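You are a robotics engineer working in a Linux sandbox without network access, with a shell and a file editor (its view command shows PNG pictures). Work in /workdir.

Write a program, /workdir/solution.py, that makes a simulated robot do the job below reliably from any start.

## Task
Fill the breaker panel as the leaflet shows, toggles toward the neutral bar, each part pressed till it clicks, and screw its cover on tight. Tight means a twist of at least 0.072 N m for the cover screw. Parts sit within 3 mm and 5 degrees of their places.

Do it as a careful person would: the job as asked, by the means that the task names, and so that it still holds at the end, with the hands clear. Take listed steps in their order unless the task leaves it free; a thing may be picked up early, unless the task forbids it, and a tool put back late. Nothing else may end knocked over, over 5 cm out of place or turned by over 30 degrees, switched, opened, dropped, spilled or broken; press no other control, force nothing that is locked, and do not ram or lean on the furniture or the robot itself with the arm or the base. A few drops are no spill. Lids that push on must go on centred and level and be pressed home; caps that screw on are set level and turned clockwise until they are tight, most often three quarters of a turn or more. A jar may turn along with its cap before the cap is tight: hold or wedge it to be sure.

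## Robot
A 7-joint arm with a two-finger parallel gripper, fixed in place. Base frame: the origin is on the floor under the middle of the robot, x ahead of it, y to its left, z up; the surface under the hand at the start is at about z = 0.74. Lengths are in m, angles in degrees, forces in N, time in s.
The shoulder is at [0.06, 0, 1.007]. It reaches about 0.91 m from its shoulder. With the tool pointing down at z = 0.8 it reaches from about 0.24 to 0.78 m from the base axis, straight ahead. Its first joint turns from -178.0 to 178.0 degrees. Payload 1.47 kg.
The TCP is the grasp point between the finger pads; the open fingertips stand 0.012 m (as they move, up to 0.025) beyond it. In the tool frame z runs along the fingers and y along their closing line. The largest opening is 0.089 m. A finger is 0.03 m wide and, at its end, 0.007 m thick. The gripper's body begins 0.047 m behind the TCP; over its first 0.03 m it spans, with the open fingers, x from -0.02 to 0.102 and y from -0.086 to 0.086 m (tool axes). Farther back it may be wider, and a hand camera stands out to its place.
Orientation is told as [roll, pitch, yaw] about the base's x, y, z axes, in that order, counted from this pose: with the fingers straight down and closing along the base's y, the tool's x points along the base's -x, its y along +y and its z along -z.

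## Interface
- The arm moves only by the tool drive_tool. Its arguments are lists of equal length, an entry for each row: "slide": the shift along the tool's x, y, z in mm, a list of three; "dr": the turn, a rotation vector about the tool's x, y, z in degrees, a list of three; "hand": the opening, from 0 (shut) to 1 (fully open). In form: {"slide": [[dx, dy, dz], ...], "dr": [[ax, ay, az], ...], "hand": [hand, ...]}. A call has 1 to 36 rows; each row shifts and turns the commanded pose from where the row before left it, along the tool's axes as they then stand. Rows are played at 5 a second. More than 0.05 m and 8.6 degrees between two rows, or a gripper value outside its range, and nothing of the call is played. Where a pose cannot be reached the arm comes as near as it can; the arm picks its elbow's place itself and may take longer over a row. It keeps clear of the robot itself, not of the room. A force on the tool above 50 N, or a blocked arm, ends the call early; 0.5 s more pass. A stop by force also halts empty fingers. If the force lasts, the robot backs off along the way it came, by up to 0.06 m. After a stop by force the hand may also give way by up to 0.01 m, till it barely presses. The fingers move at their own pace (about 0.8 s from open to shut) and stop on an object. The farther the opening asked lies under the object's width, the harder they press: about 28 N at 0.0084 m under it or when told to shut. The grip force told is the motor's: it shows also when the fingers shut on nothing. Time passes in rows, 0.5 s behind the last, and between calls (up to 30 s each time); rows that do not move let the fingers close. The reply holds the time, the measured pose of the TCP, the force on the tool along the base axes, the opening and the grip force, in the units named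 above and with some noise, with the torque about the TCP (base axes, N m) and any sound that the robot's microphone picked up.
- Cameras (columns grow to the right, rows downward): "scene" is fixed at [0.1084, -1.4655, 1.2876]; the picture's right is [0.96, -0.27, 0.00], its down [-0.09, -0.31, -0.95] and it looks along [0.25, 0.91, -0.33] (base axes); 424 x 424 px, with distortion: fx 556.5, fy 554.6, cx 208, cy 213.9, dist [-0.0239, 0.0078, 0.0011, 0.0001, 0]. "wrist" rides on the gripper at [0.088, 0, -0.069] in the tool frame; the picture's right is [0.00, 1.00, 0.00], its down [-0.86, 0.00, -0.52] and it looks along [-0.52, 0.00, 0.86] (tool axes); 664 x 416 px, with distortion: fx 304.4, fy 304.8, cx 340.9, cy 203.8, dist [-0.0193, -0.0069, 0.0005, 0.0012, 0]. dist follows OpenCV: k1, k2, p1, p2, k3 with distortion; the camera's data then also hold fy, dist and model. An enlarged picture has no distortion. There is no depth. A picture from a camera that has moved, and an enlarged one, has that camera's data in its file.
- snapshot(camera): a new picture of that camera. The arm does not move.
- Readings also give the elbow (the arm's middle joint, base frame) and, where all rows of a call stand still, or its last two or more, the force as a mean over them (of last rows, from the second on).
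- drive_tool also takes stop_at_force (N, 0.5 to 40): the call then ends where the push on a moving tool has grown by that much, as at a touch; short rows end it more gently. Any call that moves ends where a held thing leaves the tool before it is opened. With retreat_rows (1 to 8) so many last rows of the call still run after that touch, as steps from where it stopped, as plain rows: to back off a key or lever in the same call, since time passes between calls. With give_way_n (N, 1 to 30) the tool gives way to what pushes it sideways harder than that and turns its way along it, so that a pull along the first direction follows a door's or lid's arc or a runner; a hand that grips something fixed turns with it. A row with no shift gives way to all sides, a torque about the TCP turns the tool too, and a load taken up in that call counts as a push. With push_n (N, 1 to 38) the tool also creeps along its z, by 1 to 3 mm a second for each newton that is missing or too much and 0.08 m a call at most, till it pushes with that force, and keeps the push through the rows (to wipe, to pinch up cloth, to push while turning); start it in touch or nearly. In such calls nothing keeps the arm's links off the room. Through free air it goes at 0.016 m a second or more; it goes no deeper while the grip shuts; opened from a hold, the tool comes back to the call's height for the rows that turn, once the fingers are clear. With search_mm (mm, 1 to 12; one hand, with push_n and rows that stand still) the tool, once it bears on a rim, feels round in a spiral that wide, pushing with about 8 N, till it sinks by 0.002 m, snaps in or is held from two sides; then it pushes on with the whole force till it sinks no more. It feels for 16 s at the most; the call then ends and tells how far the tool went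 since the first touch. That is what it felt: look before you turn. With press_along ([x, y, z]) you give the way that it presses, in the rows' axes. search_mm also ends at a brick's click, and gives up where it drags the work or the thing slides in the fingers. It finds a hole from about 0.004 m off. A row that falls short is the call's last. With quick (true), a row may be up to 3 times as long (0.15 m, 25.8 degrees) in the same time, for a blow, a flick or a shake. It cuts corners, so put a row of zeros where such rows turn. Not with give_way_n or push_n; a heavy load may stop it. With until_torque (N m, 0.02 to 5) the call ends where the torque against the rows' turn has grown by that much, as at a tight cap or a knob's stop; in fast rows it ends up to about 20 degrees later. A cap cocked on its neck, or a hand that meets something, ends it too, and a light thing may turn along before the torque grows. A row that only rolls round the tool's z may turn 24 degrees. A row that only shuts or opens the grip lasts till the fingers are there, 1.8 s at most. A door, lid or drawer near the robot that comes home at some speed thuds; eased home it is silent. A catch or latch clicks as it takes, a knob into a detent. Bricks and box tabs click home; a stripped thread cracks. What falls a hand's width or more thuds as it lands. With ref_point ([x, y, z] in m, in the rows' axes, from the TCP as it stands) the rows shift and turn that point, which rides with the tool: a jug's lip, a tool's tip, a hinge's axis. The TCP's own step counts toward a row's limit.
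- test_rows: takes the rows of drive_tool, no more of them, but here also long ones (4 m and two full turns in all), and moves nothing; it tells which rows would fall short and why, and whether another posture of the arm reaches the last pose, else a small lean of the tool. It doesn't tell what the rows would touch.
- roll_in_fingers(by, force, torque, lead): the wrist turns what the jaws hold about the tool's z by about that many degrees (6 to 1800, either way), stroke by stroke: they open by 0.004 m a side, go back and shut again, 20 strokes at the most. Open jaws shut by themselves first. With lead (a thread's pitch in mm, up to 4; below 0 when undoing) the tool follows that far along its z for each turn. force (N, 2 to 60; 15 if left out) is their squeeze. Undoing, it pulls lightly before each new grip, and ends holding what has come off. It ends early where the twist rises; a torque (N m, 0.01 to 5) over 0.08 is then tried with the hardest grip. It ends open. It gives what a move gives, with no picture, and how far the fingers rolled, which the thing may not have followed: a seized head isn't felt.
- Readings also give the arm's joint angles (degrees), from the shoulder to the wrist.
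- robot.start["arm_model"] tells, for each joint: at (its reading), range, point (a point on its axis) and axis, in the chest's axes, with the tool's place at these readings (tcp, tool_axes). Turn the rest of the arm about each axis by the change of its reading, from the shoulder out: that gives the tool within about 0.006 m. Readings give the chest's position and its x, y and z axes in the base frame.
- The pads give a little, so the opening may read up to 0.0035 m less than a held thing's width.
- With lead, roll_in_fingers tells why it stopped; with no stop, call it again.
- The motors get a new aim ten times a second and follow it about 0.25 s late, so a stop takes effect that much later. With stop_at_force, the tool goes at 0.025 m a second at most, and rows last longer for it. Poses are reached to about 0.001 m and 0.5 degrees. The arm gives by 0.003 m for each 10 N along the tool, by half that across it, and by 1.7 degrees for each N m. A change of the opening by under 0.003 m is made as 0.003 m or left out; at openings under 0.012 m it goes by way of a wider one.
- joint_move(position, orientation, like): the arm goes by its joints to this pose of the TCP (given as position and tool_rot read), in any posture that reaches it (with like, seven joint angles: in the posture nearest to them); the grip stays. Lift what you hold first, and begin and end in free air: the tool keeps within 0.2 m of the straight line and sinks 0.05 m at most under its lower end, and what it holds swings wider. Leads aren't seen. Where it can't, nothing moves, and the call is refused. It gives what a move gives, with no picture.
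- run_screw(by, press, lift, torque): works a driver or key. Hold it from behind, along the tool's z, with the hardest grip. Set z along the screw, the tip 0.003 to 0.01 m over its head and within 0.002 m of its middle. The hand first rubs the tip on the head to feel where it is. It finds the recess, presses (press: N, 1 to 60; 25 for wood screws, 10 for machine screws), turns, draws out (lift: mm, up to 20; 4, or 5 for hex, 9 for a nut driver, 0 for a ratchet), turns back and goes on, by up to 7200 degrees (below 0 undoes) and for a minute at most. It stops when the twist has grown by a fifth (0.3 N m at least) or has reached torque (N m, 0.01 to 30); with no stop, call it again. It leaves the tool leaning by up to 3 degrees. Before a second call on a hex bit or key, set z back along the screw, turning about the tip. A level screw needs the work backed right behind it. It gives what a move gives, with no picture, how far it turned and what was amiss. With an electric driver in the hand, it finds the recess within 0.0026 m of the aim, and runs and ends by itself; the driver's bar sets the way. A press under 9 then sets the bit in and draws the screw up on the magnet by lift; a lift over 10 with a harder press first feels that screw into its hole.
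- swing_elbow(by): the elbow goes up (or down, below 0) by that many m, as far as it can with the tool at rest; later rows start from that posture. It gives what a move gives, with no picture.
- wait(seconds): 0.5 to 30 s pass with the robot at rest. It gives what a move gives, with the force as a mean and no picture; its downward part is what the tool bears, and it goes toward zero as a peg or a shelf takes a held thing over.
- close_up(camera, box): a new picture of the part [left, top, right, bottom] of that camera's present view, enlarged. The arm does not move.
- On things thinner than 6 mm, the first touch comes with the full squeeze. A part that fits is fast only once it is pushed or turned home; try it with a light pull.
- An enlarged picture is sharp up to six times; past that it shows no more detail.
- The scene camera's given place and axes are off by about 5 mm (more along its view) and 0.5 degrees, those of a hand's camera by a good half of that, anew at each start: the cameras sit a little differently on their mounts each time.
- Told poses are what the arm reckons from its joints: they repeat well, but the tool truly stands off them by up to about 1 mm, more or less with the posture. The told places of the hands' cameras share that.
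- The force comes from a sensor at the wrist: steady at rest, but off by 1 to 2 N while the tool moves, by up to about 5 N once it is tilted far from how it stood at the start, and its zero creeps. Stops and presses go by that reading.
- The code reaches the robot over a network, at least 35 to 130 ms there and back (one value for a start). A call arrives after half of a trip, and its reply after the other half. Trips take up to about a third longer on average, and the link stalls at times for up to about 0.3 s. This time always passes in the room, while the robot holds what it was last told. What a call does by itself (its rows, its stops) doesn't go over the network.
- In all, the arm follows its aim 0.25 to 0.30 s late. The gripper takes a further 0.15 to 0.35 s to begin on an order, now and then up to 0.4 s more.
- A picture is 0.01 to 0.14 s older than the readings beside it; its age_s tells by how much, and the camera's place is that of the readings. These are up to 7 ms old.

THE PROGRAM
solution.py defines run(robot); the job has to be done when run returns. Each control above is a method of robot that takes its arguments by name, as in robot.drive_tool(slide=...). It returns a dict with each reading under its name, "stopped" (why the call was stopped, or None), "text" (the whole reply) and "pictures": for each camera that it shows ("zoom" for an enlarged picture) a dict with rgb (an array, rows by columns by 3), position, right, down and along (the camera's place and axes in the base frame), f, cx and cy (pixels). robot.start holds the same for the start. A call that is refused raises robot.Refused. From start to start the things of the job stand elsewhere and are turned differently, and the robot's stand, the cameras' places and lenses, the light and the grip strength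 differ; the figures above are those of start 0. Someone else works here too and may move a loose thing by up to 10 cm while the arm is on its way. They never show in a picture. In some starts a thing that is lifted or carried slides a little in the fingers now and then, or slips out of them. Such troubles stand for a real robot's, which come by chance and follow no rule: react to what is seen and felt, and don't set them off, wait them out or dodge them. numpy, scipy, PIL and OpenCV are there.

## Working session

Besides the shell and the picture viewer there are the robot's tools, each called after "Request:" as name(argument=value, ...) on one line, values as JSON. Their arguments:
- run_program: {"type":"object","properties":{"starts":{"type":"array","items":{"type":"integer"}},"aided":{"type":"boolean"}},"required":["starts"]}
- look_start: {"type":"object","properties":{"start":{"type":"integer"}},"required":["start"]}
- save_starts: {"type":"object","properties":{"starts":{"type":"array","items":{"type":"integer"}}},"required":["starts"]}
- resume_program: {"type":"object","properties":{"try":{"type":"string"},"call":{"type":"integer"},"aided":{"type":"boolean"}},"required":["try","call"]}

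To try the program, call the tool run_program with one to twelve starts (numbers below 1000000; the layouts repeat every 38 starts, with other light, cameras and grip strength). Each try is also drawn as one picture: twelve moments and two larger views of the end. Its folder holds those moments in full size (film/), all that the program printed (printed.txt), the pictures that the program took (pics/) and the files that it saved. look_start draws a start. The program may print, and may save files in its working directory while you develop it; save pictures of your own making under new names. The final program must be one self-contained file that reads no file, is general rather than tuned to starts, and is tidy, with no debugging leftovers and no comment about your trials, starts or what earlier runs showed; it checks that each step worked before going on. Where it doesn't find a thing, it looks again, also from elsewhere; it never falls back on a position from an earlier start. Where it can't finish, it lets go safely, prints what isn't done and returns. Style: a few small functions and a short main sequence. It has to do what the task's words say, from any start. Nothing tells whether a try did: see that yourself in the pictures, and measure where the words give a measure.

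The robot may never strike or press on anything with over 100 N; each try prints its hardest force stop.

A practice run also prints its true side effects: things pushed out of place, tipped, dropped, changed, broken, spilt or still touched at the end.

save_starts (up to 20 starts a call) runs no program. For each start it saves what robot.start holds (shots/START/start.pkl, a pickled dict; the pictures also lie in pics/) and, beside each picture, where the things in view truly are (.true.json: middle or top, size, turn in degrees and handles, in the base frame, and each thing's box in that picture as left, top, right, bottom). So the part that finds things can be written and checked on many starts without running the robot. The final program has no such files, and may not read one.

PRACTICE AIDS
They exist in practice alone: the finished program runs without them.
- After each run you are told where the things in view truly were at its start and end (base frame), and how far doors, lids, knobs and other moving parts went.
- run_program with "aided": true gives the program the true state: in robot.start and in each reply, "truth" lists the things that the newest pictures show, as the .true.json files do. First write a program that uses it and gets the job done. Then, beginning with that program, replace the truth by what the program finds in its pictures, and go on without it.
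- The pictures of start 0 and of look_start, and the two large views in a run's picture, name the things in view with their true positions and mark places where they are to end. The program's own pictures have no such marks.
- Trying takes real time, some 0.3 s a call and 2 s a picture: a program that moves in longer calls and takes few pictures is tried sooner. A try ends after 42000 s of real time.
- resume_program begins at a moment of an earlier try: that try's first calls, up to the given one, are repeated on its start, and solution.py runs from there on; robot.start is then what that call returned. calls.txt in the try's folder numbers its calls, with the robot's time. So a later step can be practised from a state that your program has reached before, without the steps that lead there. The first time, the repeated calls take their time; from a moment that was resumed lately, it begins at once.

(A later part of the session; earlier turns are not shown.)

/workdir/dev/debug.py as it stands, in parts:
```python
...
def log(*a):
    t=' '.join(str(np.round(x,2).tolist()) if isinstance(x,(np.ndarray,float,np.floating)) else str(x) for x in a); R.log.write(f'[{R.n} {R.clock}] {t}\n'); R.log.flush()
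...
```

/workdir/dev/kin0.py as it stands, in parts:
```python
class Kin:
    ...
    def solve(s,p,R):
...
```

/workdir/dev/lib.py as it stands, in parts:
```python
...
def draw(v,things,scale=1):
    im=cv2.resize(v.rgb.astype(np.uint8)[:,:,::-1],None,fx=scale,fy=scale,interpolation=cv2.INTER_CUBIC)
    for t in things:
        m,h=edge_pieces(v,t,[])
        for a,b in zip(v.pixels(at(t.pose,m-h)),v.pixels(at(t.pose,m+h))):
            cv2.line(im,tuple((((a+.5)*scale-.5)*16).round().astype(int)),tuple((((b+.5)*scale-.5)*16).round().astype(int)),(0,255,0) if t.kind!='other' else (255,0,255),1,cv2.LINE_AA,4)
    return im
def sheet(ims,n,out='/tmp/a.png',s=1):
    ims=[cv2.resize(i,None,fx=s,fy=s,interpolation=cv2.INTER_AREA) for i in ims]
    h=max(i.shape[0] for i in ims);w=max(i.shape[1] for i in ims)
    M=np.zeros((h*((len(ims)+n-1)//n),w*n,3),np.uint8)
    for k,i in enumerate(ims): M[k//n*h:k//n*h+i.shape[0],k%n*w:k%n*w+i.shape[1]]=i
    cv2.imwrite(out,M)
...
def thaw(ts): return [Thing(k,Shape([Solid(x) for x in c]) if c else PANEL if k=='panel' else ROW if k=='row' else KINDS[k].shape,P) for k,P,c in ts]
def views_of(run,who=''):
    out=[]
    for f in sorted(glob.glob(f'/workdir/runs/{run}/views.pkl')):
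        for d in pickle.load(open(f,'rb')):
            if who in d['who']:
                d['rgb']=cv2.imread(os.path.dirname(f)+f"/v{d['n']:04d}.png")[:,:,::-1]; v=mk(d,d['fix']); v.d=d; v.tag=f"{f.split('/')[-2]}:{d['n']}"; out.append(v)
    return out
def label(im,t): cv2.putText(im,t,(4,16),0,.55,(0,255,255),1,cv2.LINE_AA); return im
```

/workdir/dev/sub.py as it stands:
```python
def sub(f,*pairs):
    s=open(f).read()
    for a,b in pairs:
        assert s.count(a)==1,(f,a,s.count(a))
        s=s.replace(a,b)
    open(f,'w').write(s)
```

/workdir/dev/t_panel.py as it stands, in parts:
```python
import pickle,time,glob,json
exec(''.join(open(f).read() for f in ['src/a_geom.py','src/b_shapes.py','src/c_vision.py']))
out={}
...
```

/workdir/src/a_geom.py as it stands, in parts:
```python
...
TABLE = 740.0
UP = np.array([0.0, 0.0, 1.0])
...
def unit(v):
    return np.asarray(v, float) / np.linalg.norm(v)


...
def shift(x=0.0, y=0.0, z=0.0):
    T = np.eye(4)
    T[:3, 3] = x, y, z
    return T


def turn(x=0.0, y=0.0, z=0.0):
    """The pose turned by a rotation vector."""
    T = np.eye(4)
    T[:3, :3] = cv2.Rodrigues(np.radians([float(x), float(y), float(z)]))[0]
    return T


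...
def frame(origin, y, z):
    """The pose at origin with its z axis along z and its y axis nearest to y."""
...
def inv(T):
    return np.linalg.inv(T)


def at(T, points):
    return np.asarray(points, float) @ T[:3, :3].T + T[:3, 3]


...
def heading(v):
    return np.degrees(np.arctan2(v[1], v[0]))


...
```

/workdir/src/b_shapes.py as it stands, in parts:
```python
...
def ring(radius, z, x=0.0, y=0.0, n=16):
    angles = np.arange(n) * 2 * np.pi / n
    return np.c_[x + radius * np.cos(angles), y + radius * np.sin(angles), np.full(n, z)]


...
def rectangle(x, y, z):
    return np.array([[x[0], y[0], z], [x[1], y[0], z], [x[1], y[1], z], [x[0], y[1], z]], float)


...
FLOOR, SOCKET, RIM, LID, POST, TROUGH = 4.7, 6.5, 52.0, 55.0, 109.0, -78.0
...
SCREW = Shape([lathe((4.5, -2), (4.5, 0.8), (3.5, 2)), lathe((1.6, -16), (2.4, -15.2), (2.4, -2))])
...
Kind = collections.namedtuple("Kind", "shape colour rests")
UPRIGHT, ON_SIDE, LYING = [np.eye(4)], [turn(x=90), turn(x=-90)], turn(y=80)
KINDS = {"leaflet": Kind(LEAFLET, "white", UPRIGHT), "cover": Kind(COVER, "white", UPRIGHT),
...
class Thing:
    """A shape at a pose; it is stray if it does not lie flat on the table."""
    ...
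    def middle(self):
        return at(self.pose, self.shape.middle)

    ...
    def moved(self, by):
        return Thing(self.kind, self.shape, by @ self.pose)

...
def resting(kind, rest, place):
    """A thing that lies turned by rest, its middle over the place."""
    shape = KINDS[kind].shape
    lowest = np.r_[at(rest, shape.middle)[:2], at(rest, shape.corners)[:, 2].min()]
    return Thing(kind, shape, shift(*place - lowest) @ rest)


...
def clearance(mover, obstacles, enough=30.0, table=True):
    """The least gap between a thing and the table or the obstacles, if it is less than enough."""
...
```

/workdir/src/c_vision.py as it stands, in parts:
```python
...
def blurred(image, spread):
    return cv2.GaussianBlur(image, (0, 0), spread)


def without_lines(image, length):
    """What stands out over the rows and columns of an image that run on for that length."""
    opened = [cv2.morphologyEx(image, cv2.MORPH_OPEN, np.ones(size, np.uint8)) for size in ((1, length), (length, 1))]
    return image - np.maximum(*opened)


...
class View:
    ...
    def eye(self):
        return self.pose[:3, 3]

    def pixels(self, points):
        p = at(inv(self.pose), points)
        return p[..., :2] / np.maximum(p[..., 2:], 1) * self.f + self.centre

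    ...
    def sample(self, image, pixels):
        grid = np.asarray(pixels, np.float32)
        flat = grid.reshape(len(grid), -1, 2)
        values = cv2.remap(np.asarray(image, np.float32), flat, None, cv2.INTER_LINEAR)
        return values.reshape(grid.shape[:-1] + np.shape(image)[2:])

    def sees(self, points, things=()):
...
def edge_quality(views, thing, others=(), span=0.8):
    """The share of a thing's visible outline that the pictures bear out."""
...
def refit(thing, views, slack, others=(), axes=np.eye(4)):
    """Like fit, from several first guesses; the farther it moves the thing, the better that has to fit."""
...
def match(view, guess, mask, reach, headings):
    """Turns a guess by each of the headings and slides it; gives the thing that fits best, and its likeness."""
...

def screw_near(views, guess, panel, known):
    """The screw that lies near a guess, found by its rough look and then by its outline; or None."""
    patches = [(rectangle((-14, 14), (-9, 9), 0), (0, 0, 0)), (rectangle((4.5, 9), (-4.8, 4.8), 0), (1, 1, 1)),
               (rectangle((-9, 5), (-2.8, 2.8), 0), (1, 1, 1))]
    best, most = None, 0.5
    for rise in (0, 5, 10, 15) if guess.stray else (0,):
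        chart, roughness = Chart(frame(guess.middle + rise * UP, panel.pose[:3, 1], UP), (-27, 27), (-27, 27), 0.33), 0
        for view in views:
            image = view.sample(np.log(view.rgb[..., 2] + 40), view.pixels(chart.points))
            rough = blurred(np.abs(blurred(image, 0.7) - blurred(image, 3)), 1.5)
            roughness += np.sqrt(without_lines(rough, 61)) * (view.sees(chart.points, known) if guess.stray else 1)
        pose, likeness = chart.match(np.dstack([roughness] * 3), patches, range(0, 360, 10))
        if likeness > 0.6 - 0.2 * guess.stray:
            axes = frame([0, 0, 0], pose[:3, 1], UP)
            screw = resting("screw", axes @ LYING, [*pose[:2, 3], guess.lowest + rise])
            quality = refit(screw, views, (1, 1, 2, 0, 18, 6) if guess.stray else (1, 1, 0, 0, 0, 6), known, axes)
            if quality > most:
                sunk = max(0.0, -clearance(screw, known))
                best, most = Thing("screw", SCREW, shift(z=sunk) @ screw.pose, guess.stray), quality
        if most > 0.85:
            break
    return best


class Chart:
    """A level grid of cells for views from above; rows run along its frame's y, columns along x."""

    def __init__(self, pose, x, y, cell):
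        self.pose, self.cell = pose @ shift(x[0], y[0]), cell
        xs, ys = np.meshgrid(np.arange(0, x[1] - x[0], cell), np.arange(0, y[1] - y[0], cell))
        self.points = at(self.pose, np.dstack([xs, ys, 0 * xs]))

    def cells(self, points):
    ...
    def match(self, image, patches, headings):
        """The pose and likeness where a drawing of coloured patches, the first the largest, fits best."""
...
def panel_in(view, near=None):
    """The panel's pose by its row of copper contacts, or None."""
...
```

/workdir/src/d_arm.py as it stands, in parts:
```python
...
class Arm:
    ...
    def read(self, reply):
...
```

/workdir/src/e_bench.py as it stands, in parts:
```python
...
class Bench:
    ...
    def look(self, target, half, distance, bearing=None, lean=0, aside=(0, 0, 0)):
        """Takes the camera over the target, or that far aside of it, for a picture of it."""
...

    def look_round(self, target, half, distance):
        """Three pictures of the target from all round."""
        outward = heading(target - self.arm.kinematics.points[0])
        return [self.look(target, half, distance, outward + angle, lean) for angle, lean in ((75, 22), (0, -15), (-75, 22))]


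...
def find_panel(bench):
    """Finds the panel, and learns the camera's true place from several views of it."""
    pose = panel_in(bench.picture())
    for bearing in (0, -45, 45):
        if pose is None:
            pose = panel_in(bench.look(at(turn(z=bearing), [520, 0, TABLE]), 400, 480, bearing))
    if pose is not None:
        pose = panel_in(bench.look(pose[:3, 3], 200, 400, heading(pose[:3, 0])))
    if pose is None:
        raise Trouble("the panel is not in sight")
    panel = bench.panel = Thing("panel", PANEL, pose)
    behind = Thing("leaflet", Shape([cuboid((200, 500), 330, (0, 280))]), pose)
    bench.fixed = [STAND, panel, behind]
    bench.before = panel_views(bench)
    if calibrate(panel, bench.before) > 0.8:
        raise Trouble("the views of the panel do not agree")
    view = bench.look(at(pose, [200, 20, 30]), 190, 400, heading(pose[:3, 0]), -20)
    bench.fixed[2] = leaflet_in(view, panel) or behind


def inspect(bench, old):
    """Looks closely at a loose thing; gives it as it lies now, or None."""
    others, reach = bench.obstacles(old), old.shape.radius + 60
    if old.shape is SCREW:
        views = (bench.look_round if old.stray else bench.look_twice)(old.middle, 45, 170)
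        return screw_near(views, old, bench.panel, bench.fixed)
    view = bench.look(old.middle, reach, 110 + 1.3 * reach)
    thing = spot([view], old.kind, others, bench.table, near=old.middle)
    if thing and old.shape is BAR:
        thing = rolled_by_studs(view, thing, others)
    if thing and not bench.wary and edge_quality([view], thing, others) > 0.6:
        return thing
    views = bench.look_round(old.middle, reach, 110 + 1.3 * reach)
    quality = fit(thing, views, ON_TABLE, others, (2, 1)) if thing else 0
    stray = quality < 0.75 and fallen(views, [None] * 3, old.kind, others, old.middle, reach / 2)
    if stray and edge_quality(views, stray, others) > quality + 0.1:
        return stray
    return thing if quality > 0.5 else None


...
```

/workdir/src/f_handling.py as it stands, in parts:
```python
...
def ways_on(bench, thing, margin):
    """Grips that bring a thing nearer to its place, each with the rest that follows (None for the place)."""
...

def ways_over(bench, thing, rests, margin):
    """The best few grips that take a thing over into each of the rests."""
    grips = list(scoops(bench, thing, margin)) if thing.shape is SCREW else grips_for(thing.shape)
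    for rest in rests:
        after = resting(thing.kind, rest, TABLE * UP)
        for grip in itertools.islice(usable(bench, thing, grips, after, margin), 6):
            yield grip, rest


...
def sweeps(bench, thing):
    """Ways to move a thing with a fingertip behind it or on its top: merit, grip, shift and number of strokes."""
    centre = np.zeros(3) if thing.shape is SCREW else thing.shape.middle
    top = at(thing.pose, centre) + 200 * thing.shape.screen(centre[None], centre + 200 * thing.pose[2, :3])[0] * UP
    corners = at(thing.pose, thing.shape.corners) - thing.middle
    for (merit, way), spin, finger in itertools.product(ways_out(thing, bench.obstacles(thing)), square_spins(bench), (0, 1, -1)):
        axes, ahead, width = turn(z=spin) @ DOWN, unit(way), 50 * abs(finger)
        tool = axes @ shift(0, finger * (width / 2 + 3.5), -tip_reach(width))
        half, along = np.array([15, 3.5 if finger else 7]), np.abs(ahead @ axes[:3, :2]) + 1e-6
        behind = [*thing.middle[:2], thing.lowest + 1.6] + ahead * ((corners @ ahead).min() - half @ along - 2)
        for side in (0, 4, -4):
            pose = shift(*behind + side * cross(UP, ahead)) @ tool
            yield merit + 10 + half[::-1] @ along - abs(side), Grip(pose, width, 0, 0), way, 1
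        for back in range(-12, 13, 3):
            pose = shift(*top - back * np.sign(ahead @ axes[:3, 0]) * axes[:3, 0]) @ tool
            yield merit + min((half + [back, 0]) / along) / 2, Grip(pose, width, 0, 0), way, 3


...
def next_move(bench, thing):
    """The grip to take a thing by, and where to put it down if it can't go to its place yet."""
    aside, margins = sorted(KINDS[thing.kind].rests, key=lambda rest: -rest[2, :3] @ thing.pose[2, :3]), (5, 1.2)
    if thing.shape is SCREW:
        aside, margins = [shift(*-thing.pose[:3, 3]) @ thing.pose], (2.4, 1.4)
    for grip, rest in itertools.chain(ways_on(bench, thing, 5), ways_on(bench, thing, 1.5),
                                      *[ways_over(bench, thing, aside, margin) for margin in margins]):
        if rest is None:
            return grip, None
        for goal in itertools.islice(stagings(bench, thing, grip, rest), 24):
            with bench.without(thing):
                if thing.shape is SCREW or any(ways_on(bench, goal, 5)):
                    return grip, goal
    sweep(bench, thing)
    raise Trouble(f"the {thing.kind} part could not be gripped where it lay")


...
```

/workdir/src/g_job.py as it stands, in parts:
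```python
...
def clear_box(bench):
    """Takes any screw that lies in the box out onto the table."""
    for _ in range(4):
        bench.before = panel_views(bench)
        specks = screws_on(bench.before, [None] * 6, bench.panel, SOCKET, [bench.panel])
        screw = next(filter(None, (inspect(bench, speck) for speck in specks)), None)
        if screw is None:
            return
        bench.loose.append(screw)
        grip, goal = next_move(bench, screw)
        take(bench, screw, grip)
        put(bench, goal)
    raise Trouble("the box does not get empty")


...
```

View /tmp/a.png

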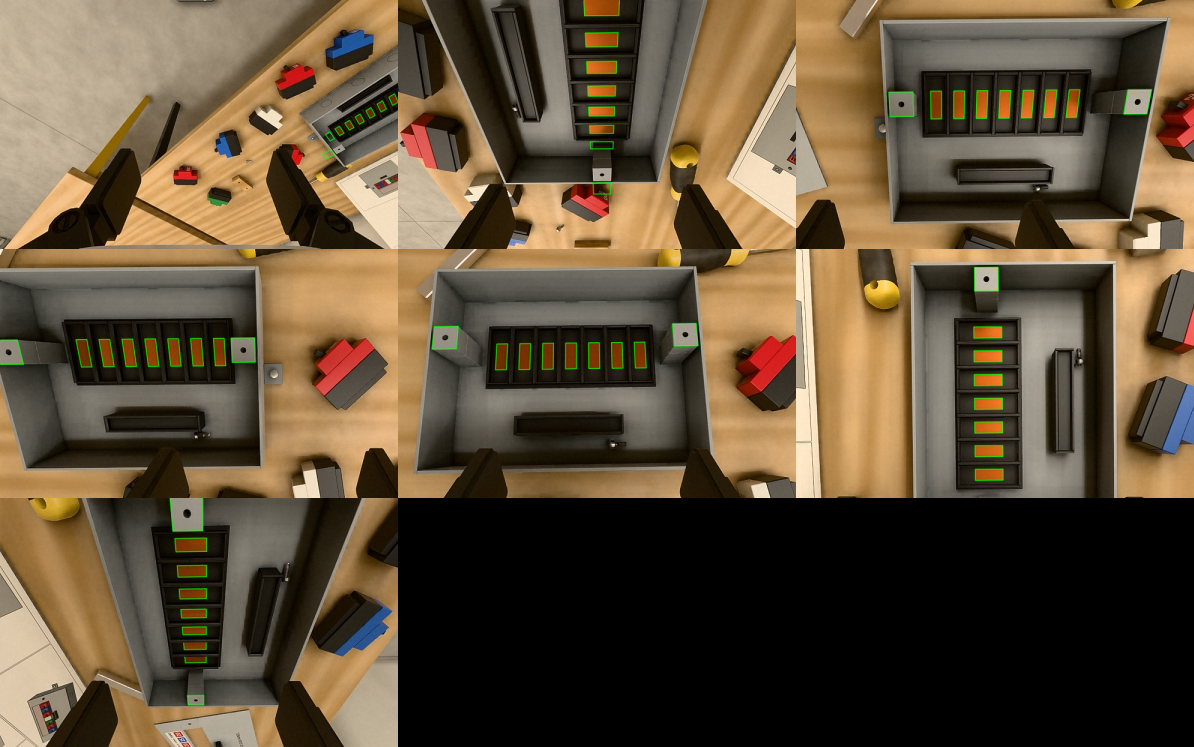

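```bash
cd /workdir && cat dev/sub.py && python3 - <<'EOF'
exec(open('dev/sub.py').read())
sub('src/e_bench.py',('''            pose = panel_in(bench.look(at(turn(z=bearing), [520, 0, TABLE]), 400, 480, bearing))
    if pose is None:
''','''            pose = panel_in(bench.look(at(turn(z=bearing), [520, 0, TABLE]), 400, 480, bearing))
    if pose is not None:
        pose = panel_in(bench.look(pose[:3, 3], 200, 400, heading(pose[:3, 0])))
    if pose is None:
'''))
EOF
cat > dev/x.py <<'EOF'
exec(open('/workdir/dev/lib.py').read())
ims=[]
for run,ns in (('043_start46',(119,121,123,208,210,212,239,241,243,245)),('043_start52',(208,210,212,301,303,364,366))):
    V=views_of(run,'inspect')
    print([v.d['n'] for v in V])
    ims+=[label(draw(v,[]),v.tag) for v in V if v.d['n'] in ns]
sheet(ims,5,s=.4)
EOF
python3 dev/x.py; sed -n '/^  2[5-7][0-9] /p' runs/043_start52/log.txt | dev/F 170 | head -20
```

```text
def sub(f,*pairs):
    s=open(f).read()
    for a,b in pairs:
        assert s.count(a)==1,(f,a,s.count(a))
        s=s.replace(a,b)
    open(f,'w').write(s)
[44, 46, 48, 75, 77, 91, 93, 119, 121, 123, 151, 153, 180, 182, 208, 210, 212, 239, 241, 243, 245, 267, 269, 271, 273, 290, 292, 294, 296, 313, 315, 317, 319, 341, 343, 345, 347, 364, 366, 368, 370, 387, 389, 391, 393, 415, 417, 419, 421]
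[48, 50, 52, 99, 101, 103, 146, 148, 150, 178, 180, 206, 209, 212, 254, 256, 300, 303, 325, 328, 363, 366]
  251 528.6 joint0  [484.8, -140.1, 909.8] [-0.1, -9.9, 90.1] F[0.1, 0.1, 0.4] w88.7 
  253 532.2 joint0  [466.9, 102.6, 836.4] [0.0, -1.7, 141.0] F[-0.4, 0.5, 0.1] w88.7 
  255 535.9 joint0  [475.8, 58.3, 836.4] [0.1, -1.6, -118.9] F[0.0, 0.3, 0.2] w88.7 
  257 538.4 drive2  [475.8, 58.2, 836.5] [0.1, -1.6, -118.9] F[-0.27, 0.27, 0.18] w20.8 
  258 542.3 joint0  [485.3, 67.6, 842.1] [0.2, 0.2, 82.7] F[-0.3, 0.3, 0.0] w20.8 
  260 546.2 drive15 {'saf': 5} [485.2, 68.1, 768.8] [0.3, 0.2, 81.3] F[0.0, 0.3, 0.3] w20.8 
  261 548.2 drive8 {'saf': 2} [485.5, 68.4, 765.4] [0.2, 0.2, 81.2] F[0.1, 0.2, 0.4] w20.8 ['stopped in row 7
  262 549.8 drive2  [485.6, 68.4, 765.3] [0.2, 0.2, 81.2] F[0.12, 0.18, 0.24] w8.8 
  263 552.0 drive8  [484.8, 67.4, 877.1] [0.2, 0.2, 81.2] F[-0.1, 0.7, 0.0] w8.8 
  264 553.9 joint0  [445.4, -46.9, 889.8] [0.0, 0.0, 81.2] F[0.0, 0.2, 0.3] w8.8 
  265 558.8 drive13 {'saf': 4} [444.8, -47.0, 790.0] [0.0, 0.0, 81.2] F[-0.3, 0.5, 0.2] w0.0 ['stopped in row 13: the held thing left the tool; the command']
  266 561.0 drive2  [444.3, -48.3, 790.2] [0.0, 0.0, 81.2] F[-0.39, 0.44, 0.18] w12.0 
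  267 563.2 drive8  [444.5, -48.3, 865.4] [0.0, 0.0, 81.2] F[-0.1, 0.2, 0.2] w12.0 
  268 564.4 drive2  [444.5, -48.3, 865.2] [0.0, 0.0, 81.2] F[-0.14, 0.07, 0.11] w0.0 
  269 566.6 joint0  [303.9, 270.1, 1076.6] [-0.2, 18.0, -180.0] F[-0.1, 0.2, -0.3] w0.0 
  271 569.2 joint0  [593.5, 270.1, 1077.7] [-0.1, 18.3, -179.9] F[-0.2, -0.2, 0.2] w0.0 
  273 572.0 joint0  [594.6, -108.8, 1077.1] [0.2, 18.2, -179.8] F[0.0, 0.0, -0.1] w0.0 
  275 573.6 joint0  [437.0, -129.2, 1109.9] [-2.3, 18.9, 179.7] F[-0.1, -0.5, 0.3] w0.0 
  276 575.6 joint0  [366.7, -122.3, 1101.4] [-1.7, 18.8, 179.8] F[-0.3, 0.2, -0.1] w0.0 
  278 577.8 drive7  [304.6, -109.7, 1076.7] [-0.2, 18.2, 180.0] F[-0.2, 0.5, 0.0] w0.0 
```

View /tmp/a.png

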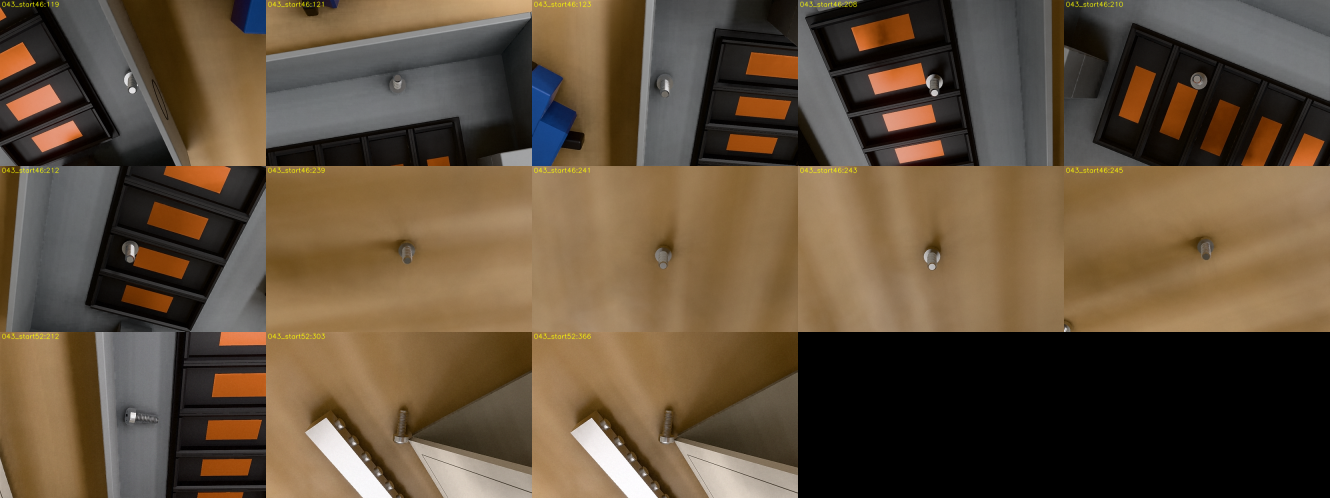

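```bash
cd /workdir && python3 - <<'EOF'
exec(open('dev/sub.py').read())
s=open('src/c_vision.py').read()
a=s.index('def screw_near('); b=s.index('class Chart:')
s=s[:a]+'''def roughness_in(chart, views, known):
    """How much fine detail, other than long lines, the views show at each cell of a chart."""
    total = 0
    for view in views:
        image = view.sample(np.log(view.rgb[..., 2] + 40), view.pixels(chart.points))
        rough = blurred(np.abs(blurred(image, 0.7) - blurred(image, 3)), 1.5)
        total += np.sqrt(without_lines(rough, 61)) * view.sees(chart.points, known)
    return np.dstack([total] * 3)


def screw_near(views, guess, panel, known):
    """The screw that lies or stands on its head near a guess, found by its rough look and its outline; or None."""
    ground, white = (rectangle((-14, 14), (-9, 9), 0), (0, 0, 0)), (1, 1, 1)
    lying = [ground, (rectangle((4.5, 9), (-4.8, 4.8), 0), white), (rectangle((-9, 5), (-2.8, 2.8), 0), white)]
    looks = [(LYING, lying, range(0, 360, 10), (1, 1, 2 * guess.stray, 0, 18 * guess.stray, 6)),
             (ON_HEAD, [ground, (ring(5, 0), white)], [0], (1.5, 1.5, 2 * guess.stray, 0, 0, 0))]
    best, most = None, 0.5
    for rise in (0, 5, 10, 15) if guess.stray else (0,):
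        level = np.r_[guess.middle[:2], guess.lowest + rise + 4]
        chart = Chart(frame(level, panel.pose[:3, 1], UP), (-27, 27), (-27, 27), 0.33)
        roughness = roughness_in(chart, views, known)
        for rest, patches, headings, slack in looks:
            pose, likeness = chart.match(roughness, patches, headings)
            if likeness > 0.6 - 0.2 * guess.stray:
                axes = frame([0, 0, 0], pose[:3, 1], UP)
                screw = resting("screw", axes @ rest, pose[:3, 3] - 4 * UP)
                quality = refit(screw, views, slack, known, axes)
                if quality > most:
                    sunk = max(0.0, -clearance(screw, known)) * guess.stray
                    best, most = Thing("screw", SCREW, shift(z=sunk) @ screw.pose, guess.stray), quality
        if most > 0.85:
            break
    return best


'''+s[b:]
open('src/c_vision.py','w').write(s)
sub('src/b_shapes.py',('UPRIGHT, ON_SIDE, LYING = [np.eye(4)], [turn(x=90), turn(x=-90)], turn(y=80)','UPRIGHT, ON_SIDE, LYING, ON_HEAD = [np.eye(4)], [turn(x=90), turn(x=-90)], turn(y=80), turn(y=180)'))
sub('src/e_bench.py',('''        views = (bench.look_round if old.stray else bench.look_twice)(old.middle, 45, 170)
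        return screw_near(views, old, bench.panel, bench.fixed)
''','''        views = (bench.look_round if old.stray or bench.wary else bench.look_twice)(old.middle, 45, 170)
        return screw_near(views, old, bench.panel, [other for other in others if other.kind not in ("screw", "other")])
'''))
EOF
cat > dev/t_near.py <<'EOF'
exec(open('/workdir/dev/lib.py').read())
import re
# replays all screw inspections of runs
for run in sys.argv[1:]:
    V=[v for v in views_of(run,'inspect')]; L=open(f'runs/{run}/log.txt').read()
    for m in re.finditer(r'\[(\d+) [\d.]+\] screw_near (.*)',L):
        n=int(m[1]); k=[i for i,v in enumerate(V) if v.d['n']==n]
        if not k: continue
        k=k[0]; three='look_round' in V[k].d['who']; vs=V[k-1-three:k+1]; T=thaw(vs[0].d['things']); panel=T[1]
        A=np.zeros((3,3)); B=np.zeros(3)
        for v in vs:
            h,w=v.rgb.shape[:2]; d=v.pose[:3,:3]@np.r_[(np.array([w,h])/2-v.centre)/v.f,1] if hasattr(v,'pose') else None; d=unit(d); M=np.eye(3)-np.outer(d,d); A+=M; B+=M@v.eye
        p=np.linalg.solve(A,B); q=at(inv(panel.pose),p); stray=-120<q[0]<70 and abs(q[1])<125
        z=panel.pose[2,3]+(LID if q[2]>35 else SOCKET) if stray else TABLE
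        g=resting('screw',LYING,np.r_[p[:2],z]); g.stray=stray; known=[t for t in T if t.kind not in('screw','other')]; t0=time.process_time()
        r=screw_near(vs,g,panel,known)
        print(run[4:],n,len(vs),'old',m[2][:44].ljust(44),'new',*((at(inv(panel.pose),r.pose[:3,3]).round(1),round(r.pose[2,2],2),round(edge_quality(vs,r,known),2)) if r else [None]),round(time.process_time()-t0,1),flush=True)
EOF
grep -n '"other"' src/*.py | head -3; sed -n 23,50p src/c_vision.py; (OMP_NUM_THREADS=1 python3 dev/t_near.py 043_start52 043_start50 > /tmp/c1.txt 2>&1 &); OMP_NUM_THREADS=1 python3 dev/t_near.py 043_start46 | head -14; sleep 20; cat /tmp/c1.txt
```

```text
src/e_bench.py:125:        return screw_near(views, old, bench.panel, [other for other in others if other.kind not in ("screw", "other")])
class View:
    """A picture of the wrist camera; fix corrects the camera's told place."""

    def __init__(self, picture, fix, hand):
        self.told, self.fix, self.hand = told_pose(picture), fix, hand
        self.f, self.centre = picture["f"], np.array([picture["cx"], picture["cy"]])
        self.rgb = np.ascontiguousarray(picture["rgb"], np.float32)
        self.smooth = blurred(self.rgb, 0.9)
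        self.light = blurred((self.rgb / 255) ** 2, 0.9)
        self.size = np.array(self.rgb.shape[1::-1])

    @property
    def pose(self):
        return self.told @ self.fix

    @property
    def eye(self):
        return self.pose[:3, 3]

    def pixels(self, points):
        p = at(inv(self.pose), points)
        return p[..., :2] / np.maximum(p[..., 2:], 1) * self.f + self.centre

    def ground(self, pixels, z):
        """Where the rays through the pixels meet the level z."""
        flat = (np.asarray(pixels, float) - self.centre) / self.f
        rays = np.concatenate([flat, np.ones_like(flat[..., :1])], -1) @ self.pose[:3, :3].T
        return self.eye + rays * (z - self.eye[2]) / np.minimum(rays[..., 2:], -1e-3)
start46 48 3 old [-48.23, -0.94, 10.46] 0.08 0.88999998569488 new [-48.2  -0.9  10.5] 0.08 0.89 2.7
start46 77 2 old [-79.17, -152.57, 5.0] 0.17 0.93000000715255 new [ -79.2 -152.6    4.7] 0.17 0.93 1.6
start46 93 2 old [-111.21, -207.78, 4.72] 0.17 0.949999988079 new [-111.2 -207.7    4.7] 0.17 0.95 1.7
start46 123 3 old [59.34, -64.89, 16.47] 0.66 0.5              new [ 58.8 -61.3   6.7] -1.0 0.84 3.1
start46 153 2 old [-92.13, 249.05, 4.72] 0.17 0.93999999761581 new [-92.1 249.1   4.7] 0.17 0.95 1.7
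start46 182 2 old [-91.74, 249.1, 5.0] 0.17 0.9200000166893005 new [-91.8 249.1   4.7] 0.17 0.94 1.6
start46 212 3 old [20.22, 44.37, 14.47] 0.39 0.699999988079071 new [20.1 45.8  8.4] -1.0 0.99 2.7
start46 241 2 old None                                         new [-105.6  350.3    1.7] -1.0 0.95 1.6
start46 245 2 old None                                         new [-85.  245.7   1.7] -1.0 0.96 1.6
start46 269 2 old None                                         new [-85.2 245.7   1.7] -1.0 0.96 1.6
start46 273 2 old None                                         new [-105.6  350.1    1.7] -1.0 0.93 1.5
start46 292 2 old None                                         new [-85.2 245.6   1.7] -1.0 0.95 1.5
start46 296 2 old None                                         new [-105.5  350.     1.7] -1.0 0.94 1.6
start46 315 2 old None                                         new [-85.2 245.6   1.7] -1.0 0.95 1.7
start52 52 3 old [18.58, -49.95, 11.53] 0.18 0.88999998569488 new [ 18.6 -49.9  11.6] 0.19 0.89 3.1
start52 103 3 old [-11.09, -44.48, 12.0] 0.21 0.93000000715255 new [-11.1 -44.5  12. ] 0.21 0.94 2.4
start52 150 3 old [5.54, -52.09, 11.88] 0.21 0.990000009536743 new [  5.5 -52.1  11.9] 0.21 0.99 2.7
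start52 180 2 old [-167.72, -216.06, 5.0] 0.17 0.8700000047683 new [-167.7 -216.     4.9] 0.17 0.87 1.6
start52 212 3 old [58.78, -10.05, 12.66] -0.12 0.6600000262260 new [47.4 -5.2 10.3] 0.15 0.66 11.3
start52 256 2 old [2.31, 209.56, 5.0] 0.17 0.9200000166893005  new [  2.3 209.6   4.9] 0.17 0.91 1.5
start52 303 2 old None                                         new [135.2 217.9   4.9] 0.17 0.96 1.5
start52 328 2 old None                                         new [115.8 206.6   1.9] -1.0 0.61 1.5
start52 366 2 old [115.94, 205.0, 5.0] 0.17 0.5400000214576721 new [116.3 206.5   1.9] -1.0 0.61 1.7
start50 50 3 old [-97.54, -42.05, 9.99] 0.19 0.94999998807907 new [-97.5 -42.1  10. ] 0.19 0.95 2.5
start50 89 3 old [-99.58, -88.66, 9.82] 0.18 0.94999998807907 new [-99.6 -88.6   9.7] 0.18 0.95 2.9
start50 130 2 old [-205.37, 183.3, 5.47] 0.17 0.83999997377395 new [-204.7  183.4    5.5] 0.17 0.74 1.7
start50 162 3 old [50.8, -39.31, 9.96] 0.19 0.9200000166893005 new [ 50.8 -39.3   9.9] 0.19 0.92 2.4
start50 191 2 old [-85.75, -317.89, 5.47] 0.17 0.8899999856948 new [ -85.7 -317.9    5.5] 0.17 0.89 1.1
start50 221 3 old [-100.68, -95.66, 10.0] 0.19 0.9700000286102 new [-100.7  -95.7   10. ] 0.19 0.97 2.6
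start50 261 3 old [-99.23, -104.36, 9.52] 0.16 0.9700000286102 new [ -99.4 -104.1    9.8] 0.18 0.96 2.6
start50 308 3 old [-102.62, -81.8, 10.08] 0.19 0.9399999976158 new [-102.6  -81.8   10.1] 0.19 0.94 2.6Traceback (most recent call last):
  File "/workdir/dev/t_near.py", line 17, in <module>
    print(run[4:],n,len(vs),'old',m[2][:44].ljust(44),'new',*((at(inv(panel.pose),r.pose[:3,3]).round(1),round(r.pose[2,2],2),round(edge_quality(vs,r,known),2)) if r else [None]),round(time.process_time()-t0,1),flush=True)
    ~~~~~^^^^^^^^^^^^^^^^^^^^^^^^^^^^^^^^^^^^^^^^^^^^^^^^^^^^^^^^^^^^^^^^^^^^^^^^^^^^^^^^^^^^^^^^^^^^^^^^^^^^^^^^^^^^^^^^^^^^^^^^^^^^^^^^^^^^^^^^^^^^^^^^^^^^^^^^^^^^^^^^^^^^^^^^^^^^^^^^^^^^^^^^^^^^^^^^^^^^^^^^^^^^^^^^^^^^^
BrokenPipeError: [Errno 32] Broken pipe
Exception ignored on flushing sys.stdout:
BrokenPipeError: [Errno 32] Broken pipe
```

```bash
cd /workdir && grep -h screw_near runs/03[4-9]*/log.txt runs/04*/log.txt | grep -v None | awk '{print substr($NF,1,4)}' | sort | uniq -c | head -30 | tr '\n' ';'; cat > dev/x.py <<'EOF'
exec(open('/workdir/dev/lib.py').read())
ims=[]
for run,ns,P,hd in (('043_start52',(206,209,212),[58.8,-10,10],None),('043_start52',(325,328),None,None)):
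    V=[v for v in views_of(run,'inspect') if v.d['n'] in ns]; T=thaw(V[0].d['things']); panel=T[1]
    if P:
        for ang in range(0,360,30):
            s=resting('screw',turn(z=ang)@LYING,[52,-8,4.7]).moved(panel.pose); q=refit(s,V,(2,2,2,0,18,15),T[:3],frame([0,0,0],s.pose[:3,1],UP)); print(ang,at(inv(panel.pose),s.pose[:3,3]).round(1),round(q,2),end='; ')
    ims+=[label(draw(v,[]),v.tag) for v in V]
sheet(ims,5,s=.4)
EOF
python3 dev/x.py; sed -n '/^def refit/,/^def likeness_at/p' src/c_vision.py
```

```text
      2 0.5;      2 0.54;      4 0.56;      1 0.57;      2 0.58;      2 0.60;      1 0.62;      1 0.64;      1 0.66;      3 0.67;      1 0.69;      1 0.72;      2 0.74;      3 0.75;      2 0.76;      4 0.77;      2 0.79;      5 0.80;      6 0.81;      5 0.82;      3 0.83;      5 0.85;      7 0.86;     14 0.87;     13 0.88;     11 0.89;     14 0.91;     11 0.92;     18 0.93;      6 0.94;0 [59.4 -9.8  7.8] 0.9; 30 [59.7 -7.5  9.6] 0.75; 60 [57.4 -3.7 10.3] 0.38; 90 [52.4 -1.9  8.8] 0.3; 120 [47.6 -3.5  8.8] 0.56; 150 [45.6 -6.3  7.2] 0.66; 180 [45.9 -8.1  5.5] 0.68; 210 [46.3 -9.4  6.9] 0.64; 240 [ 47.8 -12.9   9.6] 0.3; 270 [ 52.1 -14.7  10.7] 0.26; 300 [ 57.6 -13.   10.5] 0.59; 330 [59.4 -9.7  7.5] 0.91; def refit(thing, views, slack, others=(), axes=np.eye(4)):
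    """Like fit, from several first guesses; the farther it moves the thing, the better that has to fit."""
    best, most = thing, -1.0
    for steps in itertools.product(*[(0, -1, 1) if extent > 2 else (0,) for extent in slack]):
        guess = thing.nudged(np.multiply(steps, slack), axes)
        fit(guess, views, slack, others, (2, 1, 0.6), axes)
        score = edge_quality(views, guess, others, 0.5) - 0.006 * np.hypot(*gap(guess.pose, thing.pose))
        if score > most:
            best, most = guess, score
    thing.pose = best.pose
    return edge_quality(views, thing, others)


ON_TABLE = (10, 10, 0, 0, 0, 10)


def likeness_at(view, thing, maps, zoom, reach):
```

View /tmp/a.png

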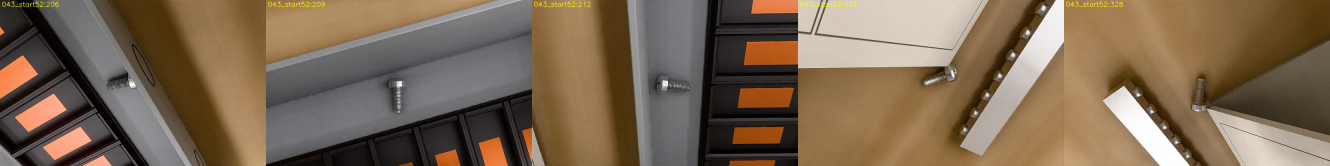

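```bash
cd /workdir && python3 - <<'EOF'
exec(open('dev/sub.py').read())
s=open('src/c_vision.py').read()
a=s.index('def screw_near('); b=s.index('class Chart:')
s=s[:a]+'''def rough_screws(views, guess, panel, known):
    """Screws that look roughly like what lies or stands near a guess, each with the axes of its heading."""
    ground, white = (rectangle((-14, 14), (-9, 9), 0), (0, 0, 0)), (1, 1, 1)
    lying = [ground, (rectangle((4.5, 9), (-4.8, 4.8), 0), white), (rectangle((-9, 5), (-2.8, 2.8), 0), white)]
    for rise in (0, -3, 5, 10, 15) if guess.stray else (0,):
        level = np.r_[guess.middle[:2], guess.lowest + rise + 4]
        chart = Chart(frame(level, panel.pose[:3, 1], UP), (-27, 27), (-27, 27), 0.33)
        roughness = roughness_in(chart, views, known)
        for patches, headings, rests in ((lying, range(0, 360, 10), [LYING, turn(z=180) @ LYING]),
                                         ([ground, (ring(5, 0), white)], [0], [ON_HEAD])):
            pose, likeness = chart.match(roughness, patches, headings)
            axes = frame([0, 0, 0], pose[:3, 1], UP)
            if likeness > 0.6 - 0.2 * guess.stray:
                yield from ((resting("screw", axes @ rest, pose[:3, 3] - 4 * UP), axes) for rest in rests)


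def screw_near(views, guess, panel, known):
    """The screw near a guess whose outline fits best, or None."""
    best, most = None, 0.62
    for screw, axes in rough_screws(views, guess, panel, known):
        lies = screw.pose[2, 2] > -0.5
        quality = refit(screw, views, (1.5, 1.5, 2 * guess.stray, 0, 18 * guess.stray * lies, 6 * lies), known, axes)
        if quality > most:
            sunk = max(0.0, -clearance(screw, known)) * guess.stray
            best, most = Thing("screw", SCREW, shift(z=sunk) @ screw.pose, guess.stray), quality
        if most > 0.85:
            break
    return best


'''+s[b:]
open('src/c_vision.py','w').write(s)
sub('src/e_bench.py',('''[other for other in others if other.kind not in ("screw", "other")])''','''[other for other in others if other.kind not in ("screw", "clutter")])'''))
EOF
sed -n '/^def clutter_in/,/^def specks/p' src/c_vision.py; sed -i "s/'screw','other'/'screw','clutter'/" dev/t_near.py;  (OMP_NUM_THREADS=1 python3 dev/t_near.py 043_start52 039_start55 > /tmp/c1.txt 2>&1 &); OMP_NUM_THREADS=1 timeout 400 python3 dev/t_near.py 043_start80 | cut -c1-120; cut -c1-120 /tmp/c1.txt
```

```text
def clutter_in(views, panel, known, table):
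    """Whatever else lies on the table, as rows of blocks that are about as high as they are wide."""
    def busy(view):
        grey = np.log(view.smooth[..., 1] + 40)
        return (np.abs(grey - blurred(grey, 2)) > 0.028) & ~view.cover(known, 8)

    chart = Chart(shift(z=8) @ panel.pose, (-450, 400), (-750, 750), 1.5)
    mask = chart.draw(views, busy)[0] > 0.5
    mask[mask] = inset(table, chart.points[mask]) > 10
    patches, count = ndimage.label(ndimage.binary_closing(mask, np.ones((7, 7))))
    for number in range(1, count + 1):
        points = chart.points[patches == number]
        along = np.linalg.svd(points - points.mean(0), full_matrices=False)[2][0]
        pose = frame([*points.mean(0)[:2], TABLE], along, UP)
        x, y, _ = at(inv(pose), points).T
        if np.ptp(y) > 40 and np.ptp(x) > 14:
            slices = [np.abs(y - middle) < 11 for middle in np.arange(y.min() + 10, y.max() + 10, 20)]
            yield Thing("clutter", Shape([cuboid((x[s].min() - 1, x[s].max() + 1), (y[s].min() - 1, y[s].max() + 1),
                                                 (0, np.clip(np.ptp(x[s]), 18, 32))) for s in slices]), pose)


def specks(chart, views, others, margin, above=0):
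start80 53 3 old [36.46, -106.25, 9.07] 0.18 0.75999999046325 new [  36.1 -107.8    7.4] 0.15 0.84 5.2
start80 101 3 old [41.32, -76.05, 9.56] 0.19 0.879999995231628 new [ 41.4 -76.1   9.6] 0.17 0.87 1.8
start80 131 2 old [-212.63, -189.41, 6.04] 0.17 0.800000011920 new [-212.5 -189.3    6. ] 0.17 0.75 1.3
start80 161 3 old [31.36, 110.93, 11.04] 0.2 0.829999983310699 new [ 31.3 111.2  10.3] 0.19 0.89 2.5
start80 214 3 old [39.96, 105.55, 9.32] 0.06 0.850000023841857 new [ 40.3 105.6  11.2] 0.28 0.83 2.5
start80 259 3 old [45.39, 116.54, 14.27] 0.2 0.829999983310699 new [ 45.4 116.5  14.3] 0.2 0.84 2.5
start80 307 3 old [51.65, 106.8, 12.45] 0.24 0.810000002384185 new [ 51.6 106.9  12. ] 0.23 0.81 16.5
start80 360 3 old [51.73, 91.11, 12.38] 0.2 0.800000011920929  new [51.6 91.2  9.9] 0.08 0.85 13.2
start80 389 2 old [-29.04, 244.13, 6.04] 0.17 0.74000000953674 new [-28.3 243.    6. ] 0.17 0.72 1.6
start80 419 3 old [-49.34, 24.2, 11.32] -0.12 0.85000002384185 new [-34.8  24.8  13.9] 0.02 0.85 9.8
start80 448 2 old [38.46, 297.42, 6.04] 0.17 0.769999980926513 new [ 38.6 297.1   6. ] 0.17 0.77 1.6
start80 464 2 old [38.08, 298.24, 6.04] 0.17 0.800000011920929 new [ 38.1 298.2   6. ] 0.17 0.8 1.5
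start80 480 2 old [50.54, 303.31, 6.04] 0.17 0.790000021457672 new [ 50.5 303.3   6. ] 0.17 0.78 1.6
start80 511 3 old [50.11, -103.52, 10.18] 0.21 0.8899999856948 new [  50.6 -103.1   10.5] 0.23 0.87 2.5
start80 563 3 old [51.05, -94.58, 10.61] 0.23 0.75999999046325 new [ 51.2 -93.3   9.4] 0.1 0.77 12.3
start80 604 3 old [51.19, -97.72, 10.64] 0.24 0.75             new [ 51.4 -98.7   9.3] 0.21 0.82 4.0
start80 649 3 old [50.99, -99.98, 8.94] 0.21 0.839999973773956 new [  51.  -100.     8.9] 0.23 0.86 1.7
start80 700 3 old [52.76, -49.94, 10.56] 0.21 0.87999999523162 new [ 53.8 -48.4  10.3] 0.18 0.87 1.8
start52 52 3 old [18.58, -49.95, 11.53] 0.18 0.88999998569488 new [ 18.6 -49.9  11.6] 0.19 0.89 2.3
start52 103 3 old [-11.09, -44.48, 12.0] 0.21 0.93000000715255 new [-11.1 -44.5  12. ] 0.21 0.93 1.7
start52 150 3 old [5.54, -52.09, 11.88] 0.21 0.990000009536743 new [  5.5 -52.1  11.9] 0.21 0.99 1.6
start52 180 2 old [-167.72, -216.06, 5.0] 0.17 0.8700000047683 new [-167.7 -216.     4.9] 0.17 0.87 1.1
start52 212 3 old [58.78, -10.05, 12.66] -0.12 0.6600000262260 new [59.5 -9.8  9.8] 0.18 0.87 3.4
start52 256 2 old [2.31, 209.56, 5.0] 0.17 0.9200000166893005  new [  2.3 209.6   4.9] 0.17 0.91 1.4
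start52 303 2 old None                                         new [135.2 217.9   4.9] 0.17 0.96 1.2
start52 328 2 old None                                         new None 1.2
start52 366 2 old [115.94, 205.0, 5.0] 0.17 0.5400000214576721 new None 1.1
start55 496 2 old [-44.7, -317.89, 5.74] 0.17 0.81000000238418 new [ -44.4 -317.8    5.7] 0.17 0.82 1.1
start55 603 3 old [9.3, 55.1, 72.26] 0.16 0.5799999833106995   new [52.6 45.1 54.6] -0.21 0.72 14.2
start55 648 3 old [9.49, -71.57, 72.22] 0.13 0.5               new [ 51.6 -70.   54.5] -0.19 0.8 6.0
start55 688 3 old [9.62, 55.32, 72.26] 0.16 0.6499999761581421 new [53.1 45.3 54.5] -0.2 0.76 16.2
start55 728 3 old [9.47, -71.8, 72.27] 0.16 0.6000000238418579 new [ 51.2 -83.9  54.9] -0.08 0.79 15.7
start55 773 3 old [9.3, -71.7, 72.3] 0.19 0.5699999928474426   new [ 53.1 -69.8  55.9] -0.12 0.76 10.4
```

```bash
cd /workdir && python3 - <<'EOF'
exec(open('dev/sub.py').read())
sub('src/c_vision.py',('(0, -3, 5, 10, 15) if guess.stray','(0, 3, 7, 12, 17) if guess.stray'),
('''    """The screw near a guess whose outline fits best, or None."""''','''    """The screw near a guess whose outline fits best and that neither floats nor sinks in, or None."""'''),
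('''        if quality > most:
            sunk = max(0.0, -clearance(screw, known)) * guess.stray
            best, most = Thing("screw", SCREW, shift(z=sunk) @ screw.pose, guess.stray), quality
        if most > 0.85:
''','''        off = clearance(screw, known) * guess.stray
        quality -= 0.02 * abs(off) + 0.06 * max(0, guess.lowest - screw.lowest - 1)
        if quality > most:
            best, most = Thing("screw", SCREW, shift(z=max(0, -off)) @ screw.pose, guess.stray), quality
        if most > 0.83:
'''))
sub('src/g_job.py',('bench.panel, SOCKET, [bench.panel])','bench.panel, FLOOR + 0.5, [bench.panel])'))
sub('src/f_handling.py',
('''    corners = at(thing.pose, thing.shape.corners) - thing.middle
''','''    corners, height = at(thing.pose, thing.shape.corners) - thing.middle, 13 if is_on_head(thing) else 1.6
'''),
('thing.lowest + 1.6]','thing.lowest + height]'),
('''def ways_over(bench, thing, rests, margin):
    """The best few grips that take a thing over into each of the rests."""
''','''def is_on_head(thing):
    return thing.shape is SCREW and thing.pose[2, 2] < -0.8


def settled(thing):
    """A thing as it will lie once it is let go."""
    if thing.shape is not SCREW:
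        return thing
    return resting("screw", turn(z=heading(thing.pose[:3, 2])) @ LYING, [*thing.middle[:2], TABLE])


def ways_over(bench, thing, rests, margin):
    """The best few grips that take a thing over into each of the rests."""
'''),
('''[shift(*-thing.pose[:3, 3]) @ thing.pose], (2.4, 1.4)
''','''[shift(*-thing.pose[:3, 3]) @ thing.pose], (2.4, 1.4) * (thing.stray or not is_on_head(thing))
'''),
('if thing.shape is SCREW or any(ways_on(bench, goal, 5)):','if any(ways_on(bench, settled(goal), 5)):'))
EOF
sed -i 's/else SOCKET) if stray/else FLOOR+.5) if stray/' dev/t_near.py; (OMP_NUM_THREADS=1 python3 dev/t_near.py 039_start55 043_start52 > /tmp/c1.txt 2>&1 &); OMP_NUM_THREADS=1 timeout 400 python3 dev/t_near.py 043_start80 | cut -c1-120 | grep " 3 old"; cut -c1-120 /tmp/c1.txt| grep " 3 old"
```

```text
start80 53 3 old [36.46, -106.25, 9.07] 0.18 0.75999999046325 new [  37.1 -105.6    9.6] 0.14 0.72 11.8
start80 101 3 old [41.32, -76.05, 9.56] 0.19 0.879999995231628 new [ 41.5 -76.1   9.5] 0.16 0.88 14.6
start80 161 3 old [31.36, 110.93, 11.04] 0.2 0.829999983310699 new [ 31.2 111.5   9.7] 0.17 0.89 2.1
start80 214 3 old [39.96, 105.55, 9.32] 0.06 0.850000023841857 new [ 40.5 104.8  11.3] 0.28 0.84 14.5
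start80 259 3 old [45.39, 116.54, 14.27] 0.2 0.829999983310699 new [ 45.5 116.3  14.2] 0.2 0.82 2.2
start80 307 3 old [51.65, 106.8, 12.45] 0.24 0.810000002384185 new [ 51.7 106.8  12.6] 0.23 0.8 12.8
start80 360 3 old [51.73, 91.11, 12.38] 0.2 0.800000011920929  new [51.7 91.5 11.1] 0.17 0.81 15.8
start80 419 3 old [-49.34, 24.2, 11.32] -0.12 0.85000002384185 new [-34.8  24.9  14.3] 0.03 0.85 6.8
start80 511 3 old [50.11, -103.52, 10.18] 0.21 0.8899999856948 new [  50.1 -103.6   10.1] 0.2 0.9 1.7
start80 563 3 old [51.05, -94.58, 10.61] 0.23 0.75999999046325 new [ 51.1 -94.5  10.5] 0.23 0.76 15.3
start80 604 3 old [51.19, -97.72, 10.64] 0.24 0.75             new [ 49.9 -98.5  12.1] 0.24 0.72 14.6
start80 649 3 old [50.99, -99.98, 8.94] 0.21 0.839999973773956 new [ 51.2 -98.9  10.6] 0.05 0.72 16.6
start80 700 3 old [52.76, -49.94, 10.56] 0.21 0.87999999523162 new [ 53.8 -48.9  11.7] 0.28 0.88 2.4grep: (standard input): binary file matches
```

```bash
cd /workdir && sleep 30; tr -d '\0' < /tmp/c1.txt | cut -c1-120 | grep -a " 3 old"; cat > dev/x.py <<'EOF'
exec(open('/workdir/dev/lib.py').read())
ims=[]
for run,ns,P in (('043_start80',(415,417,419),[-34.8,24.9,14.3]),('043_start80',(645,647,649,644,646),None)):
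    V=[v for v in views_of(run,'inspect') if ns[0]-2<=v.d['n']<=ns[2]]
    ims+=[label(draw(v,[])[100:320,220:440],v.tag[4:]) for v in V]
sheet(ims,6,s=1)
EOF
python3 dev/x.py
```

```text
start55 603 3 old [9.3, 55.1, 72.26] 0.16 0.5799999833106995   new [11.4 41.5 75.8] 0.4 0.65 15.5
start55 648 3 old [9.49, -71.57, 72.22] 0.13 0.5               new [ 52.1 -69.4  60.4] 0.2 0.71 12.0
start55 688 3 old [9.62, 55.32, 72.26] 0.16 0.6499999761581421 new [ 9.6 55.1 72.3] 0.19 0.59 11.4
start55 728 3 old [9.47, -71.8, 72.27] 0.16 0.6000000238418579 new [ 53.8 -69.9  59.8] 0.15 0.67 12.3
start55 773 3 old [9.3, -71.7, 72.3] 0.19 0.5699999928474426   new [ 51.9 -69.6  62.5] 0.3 0.67 12.3
start55 813 3 old [9.4, 55.2, 72.27] 0.17 0.5899999737739563   new [11.  41.8 75. ] 0.35 0.67 12.9
start55 853 3 old [9.05, -71.63, 72.23] 0.13 0.560000002384185 new [ 51.8 -69.8  62.3] 0.31 0.66 16.6
start55 898 3 old [10.16, 48.16, 72.82] 0.23 0.769999980926513 new [11.5 41.6 76. ] 0.42 0.65 15.4
start55 938 3 old [9.36, -71.8, 72.25] 0.15 0.5699999928474426 new [ 53.8 -70.2  59.9] 0.16 0.7 12.8
start52 52 3 old [18.58, -49.95, 11.53] 0.18 0.88999998569488 new [ 18.6 -49.9  11.6] 0.18 0.89 1.7
start52 103 3 old [-11.09, -44.48, 12.0] 0.21 0.93000000715255 new [-11.1 -44.5  12. ] 0.22 0.93 1.5
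start52 150 3 old [5.54, -52.09, 11.88] 0.21 0.990000009536743 new [  5.5 -52.1  11.9] 0.21 0.99 1.6
start52 212 3 old [58.78, -10.05, 12.66] -0.12 0.6600000262260 new [59.2 -8.3 12.1] 0.34 0.82 11.1
```

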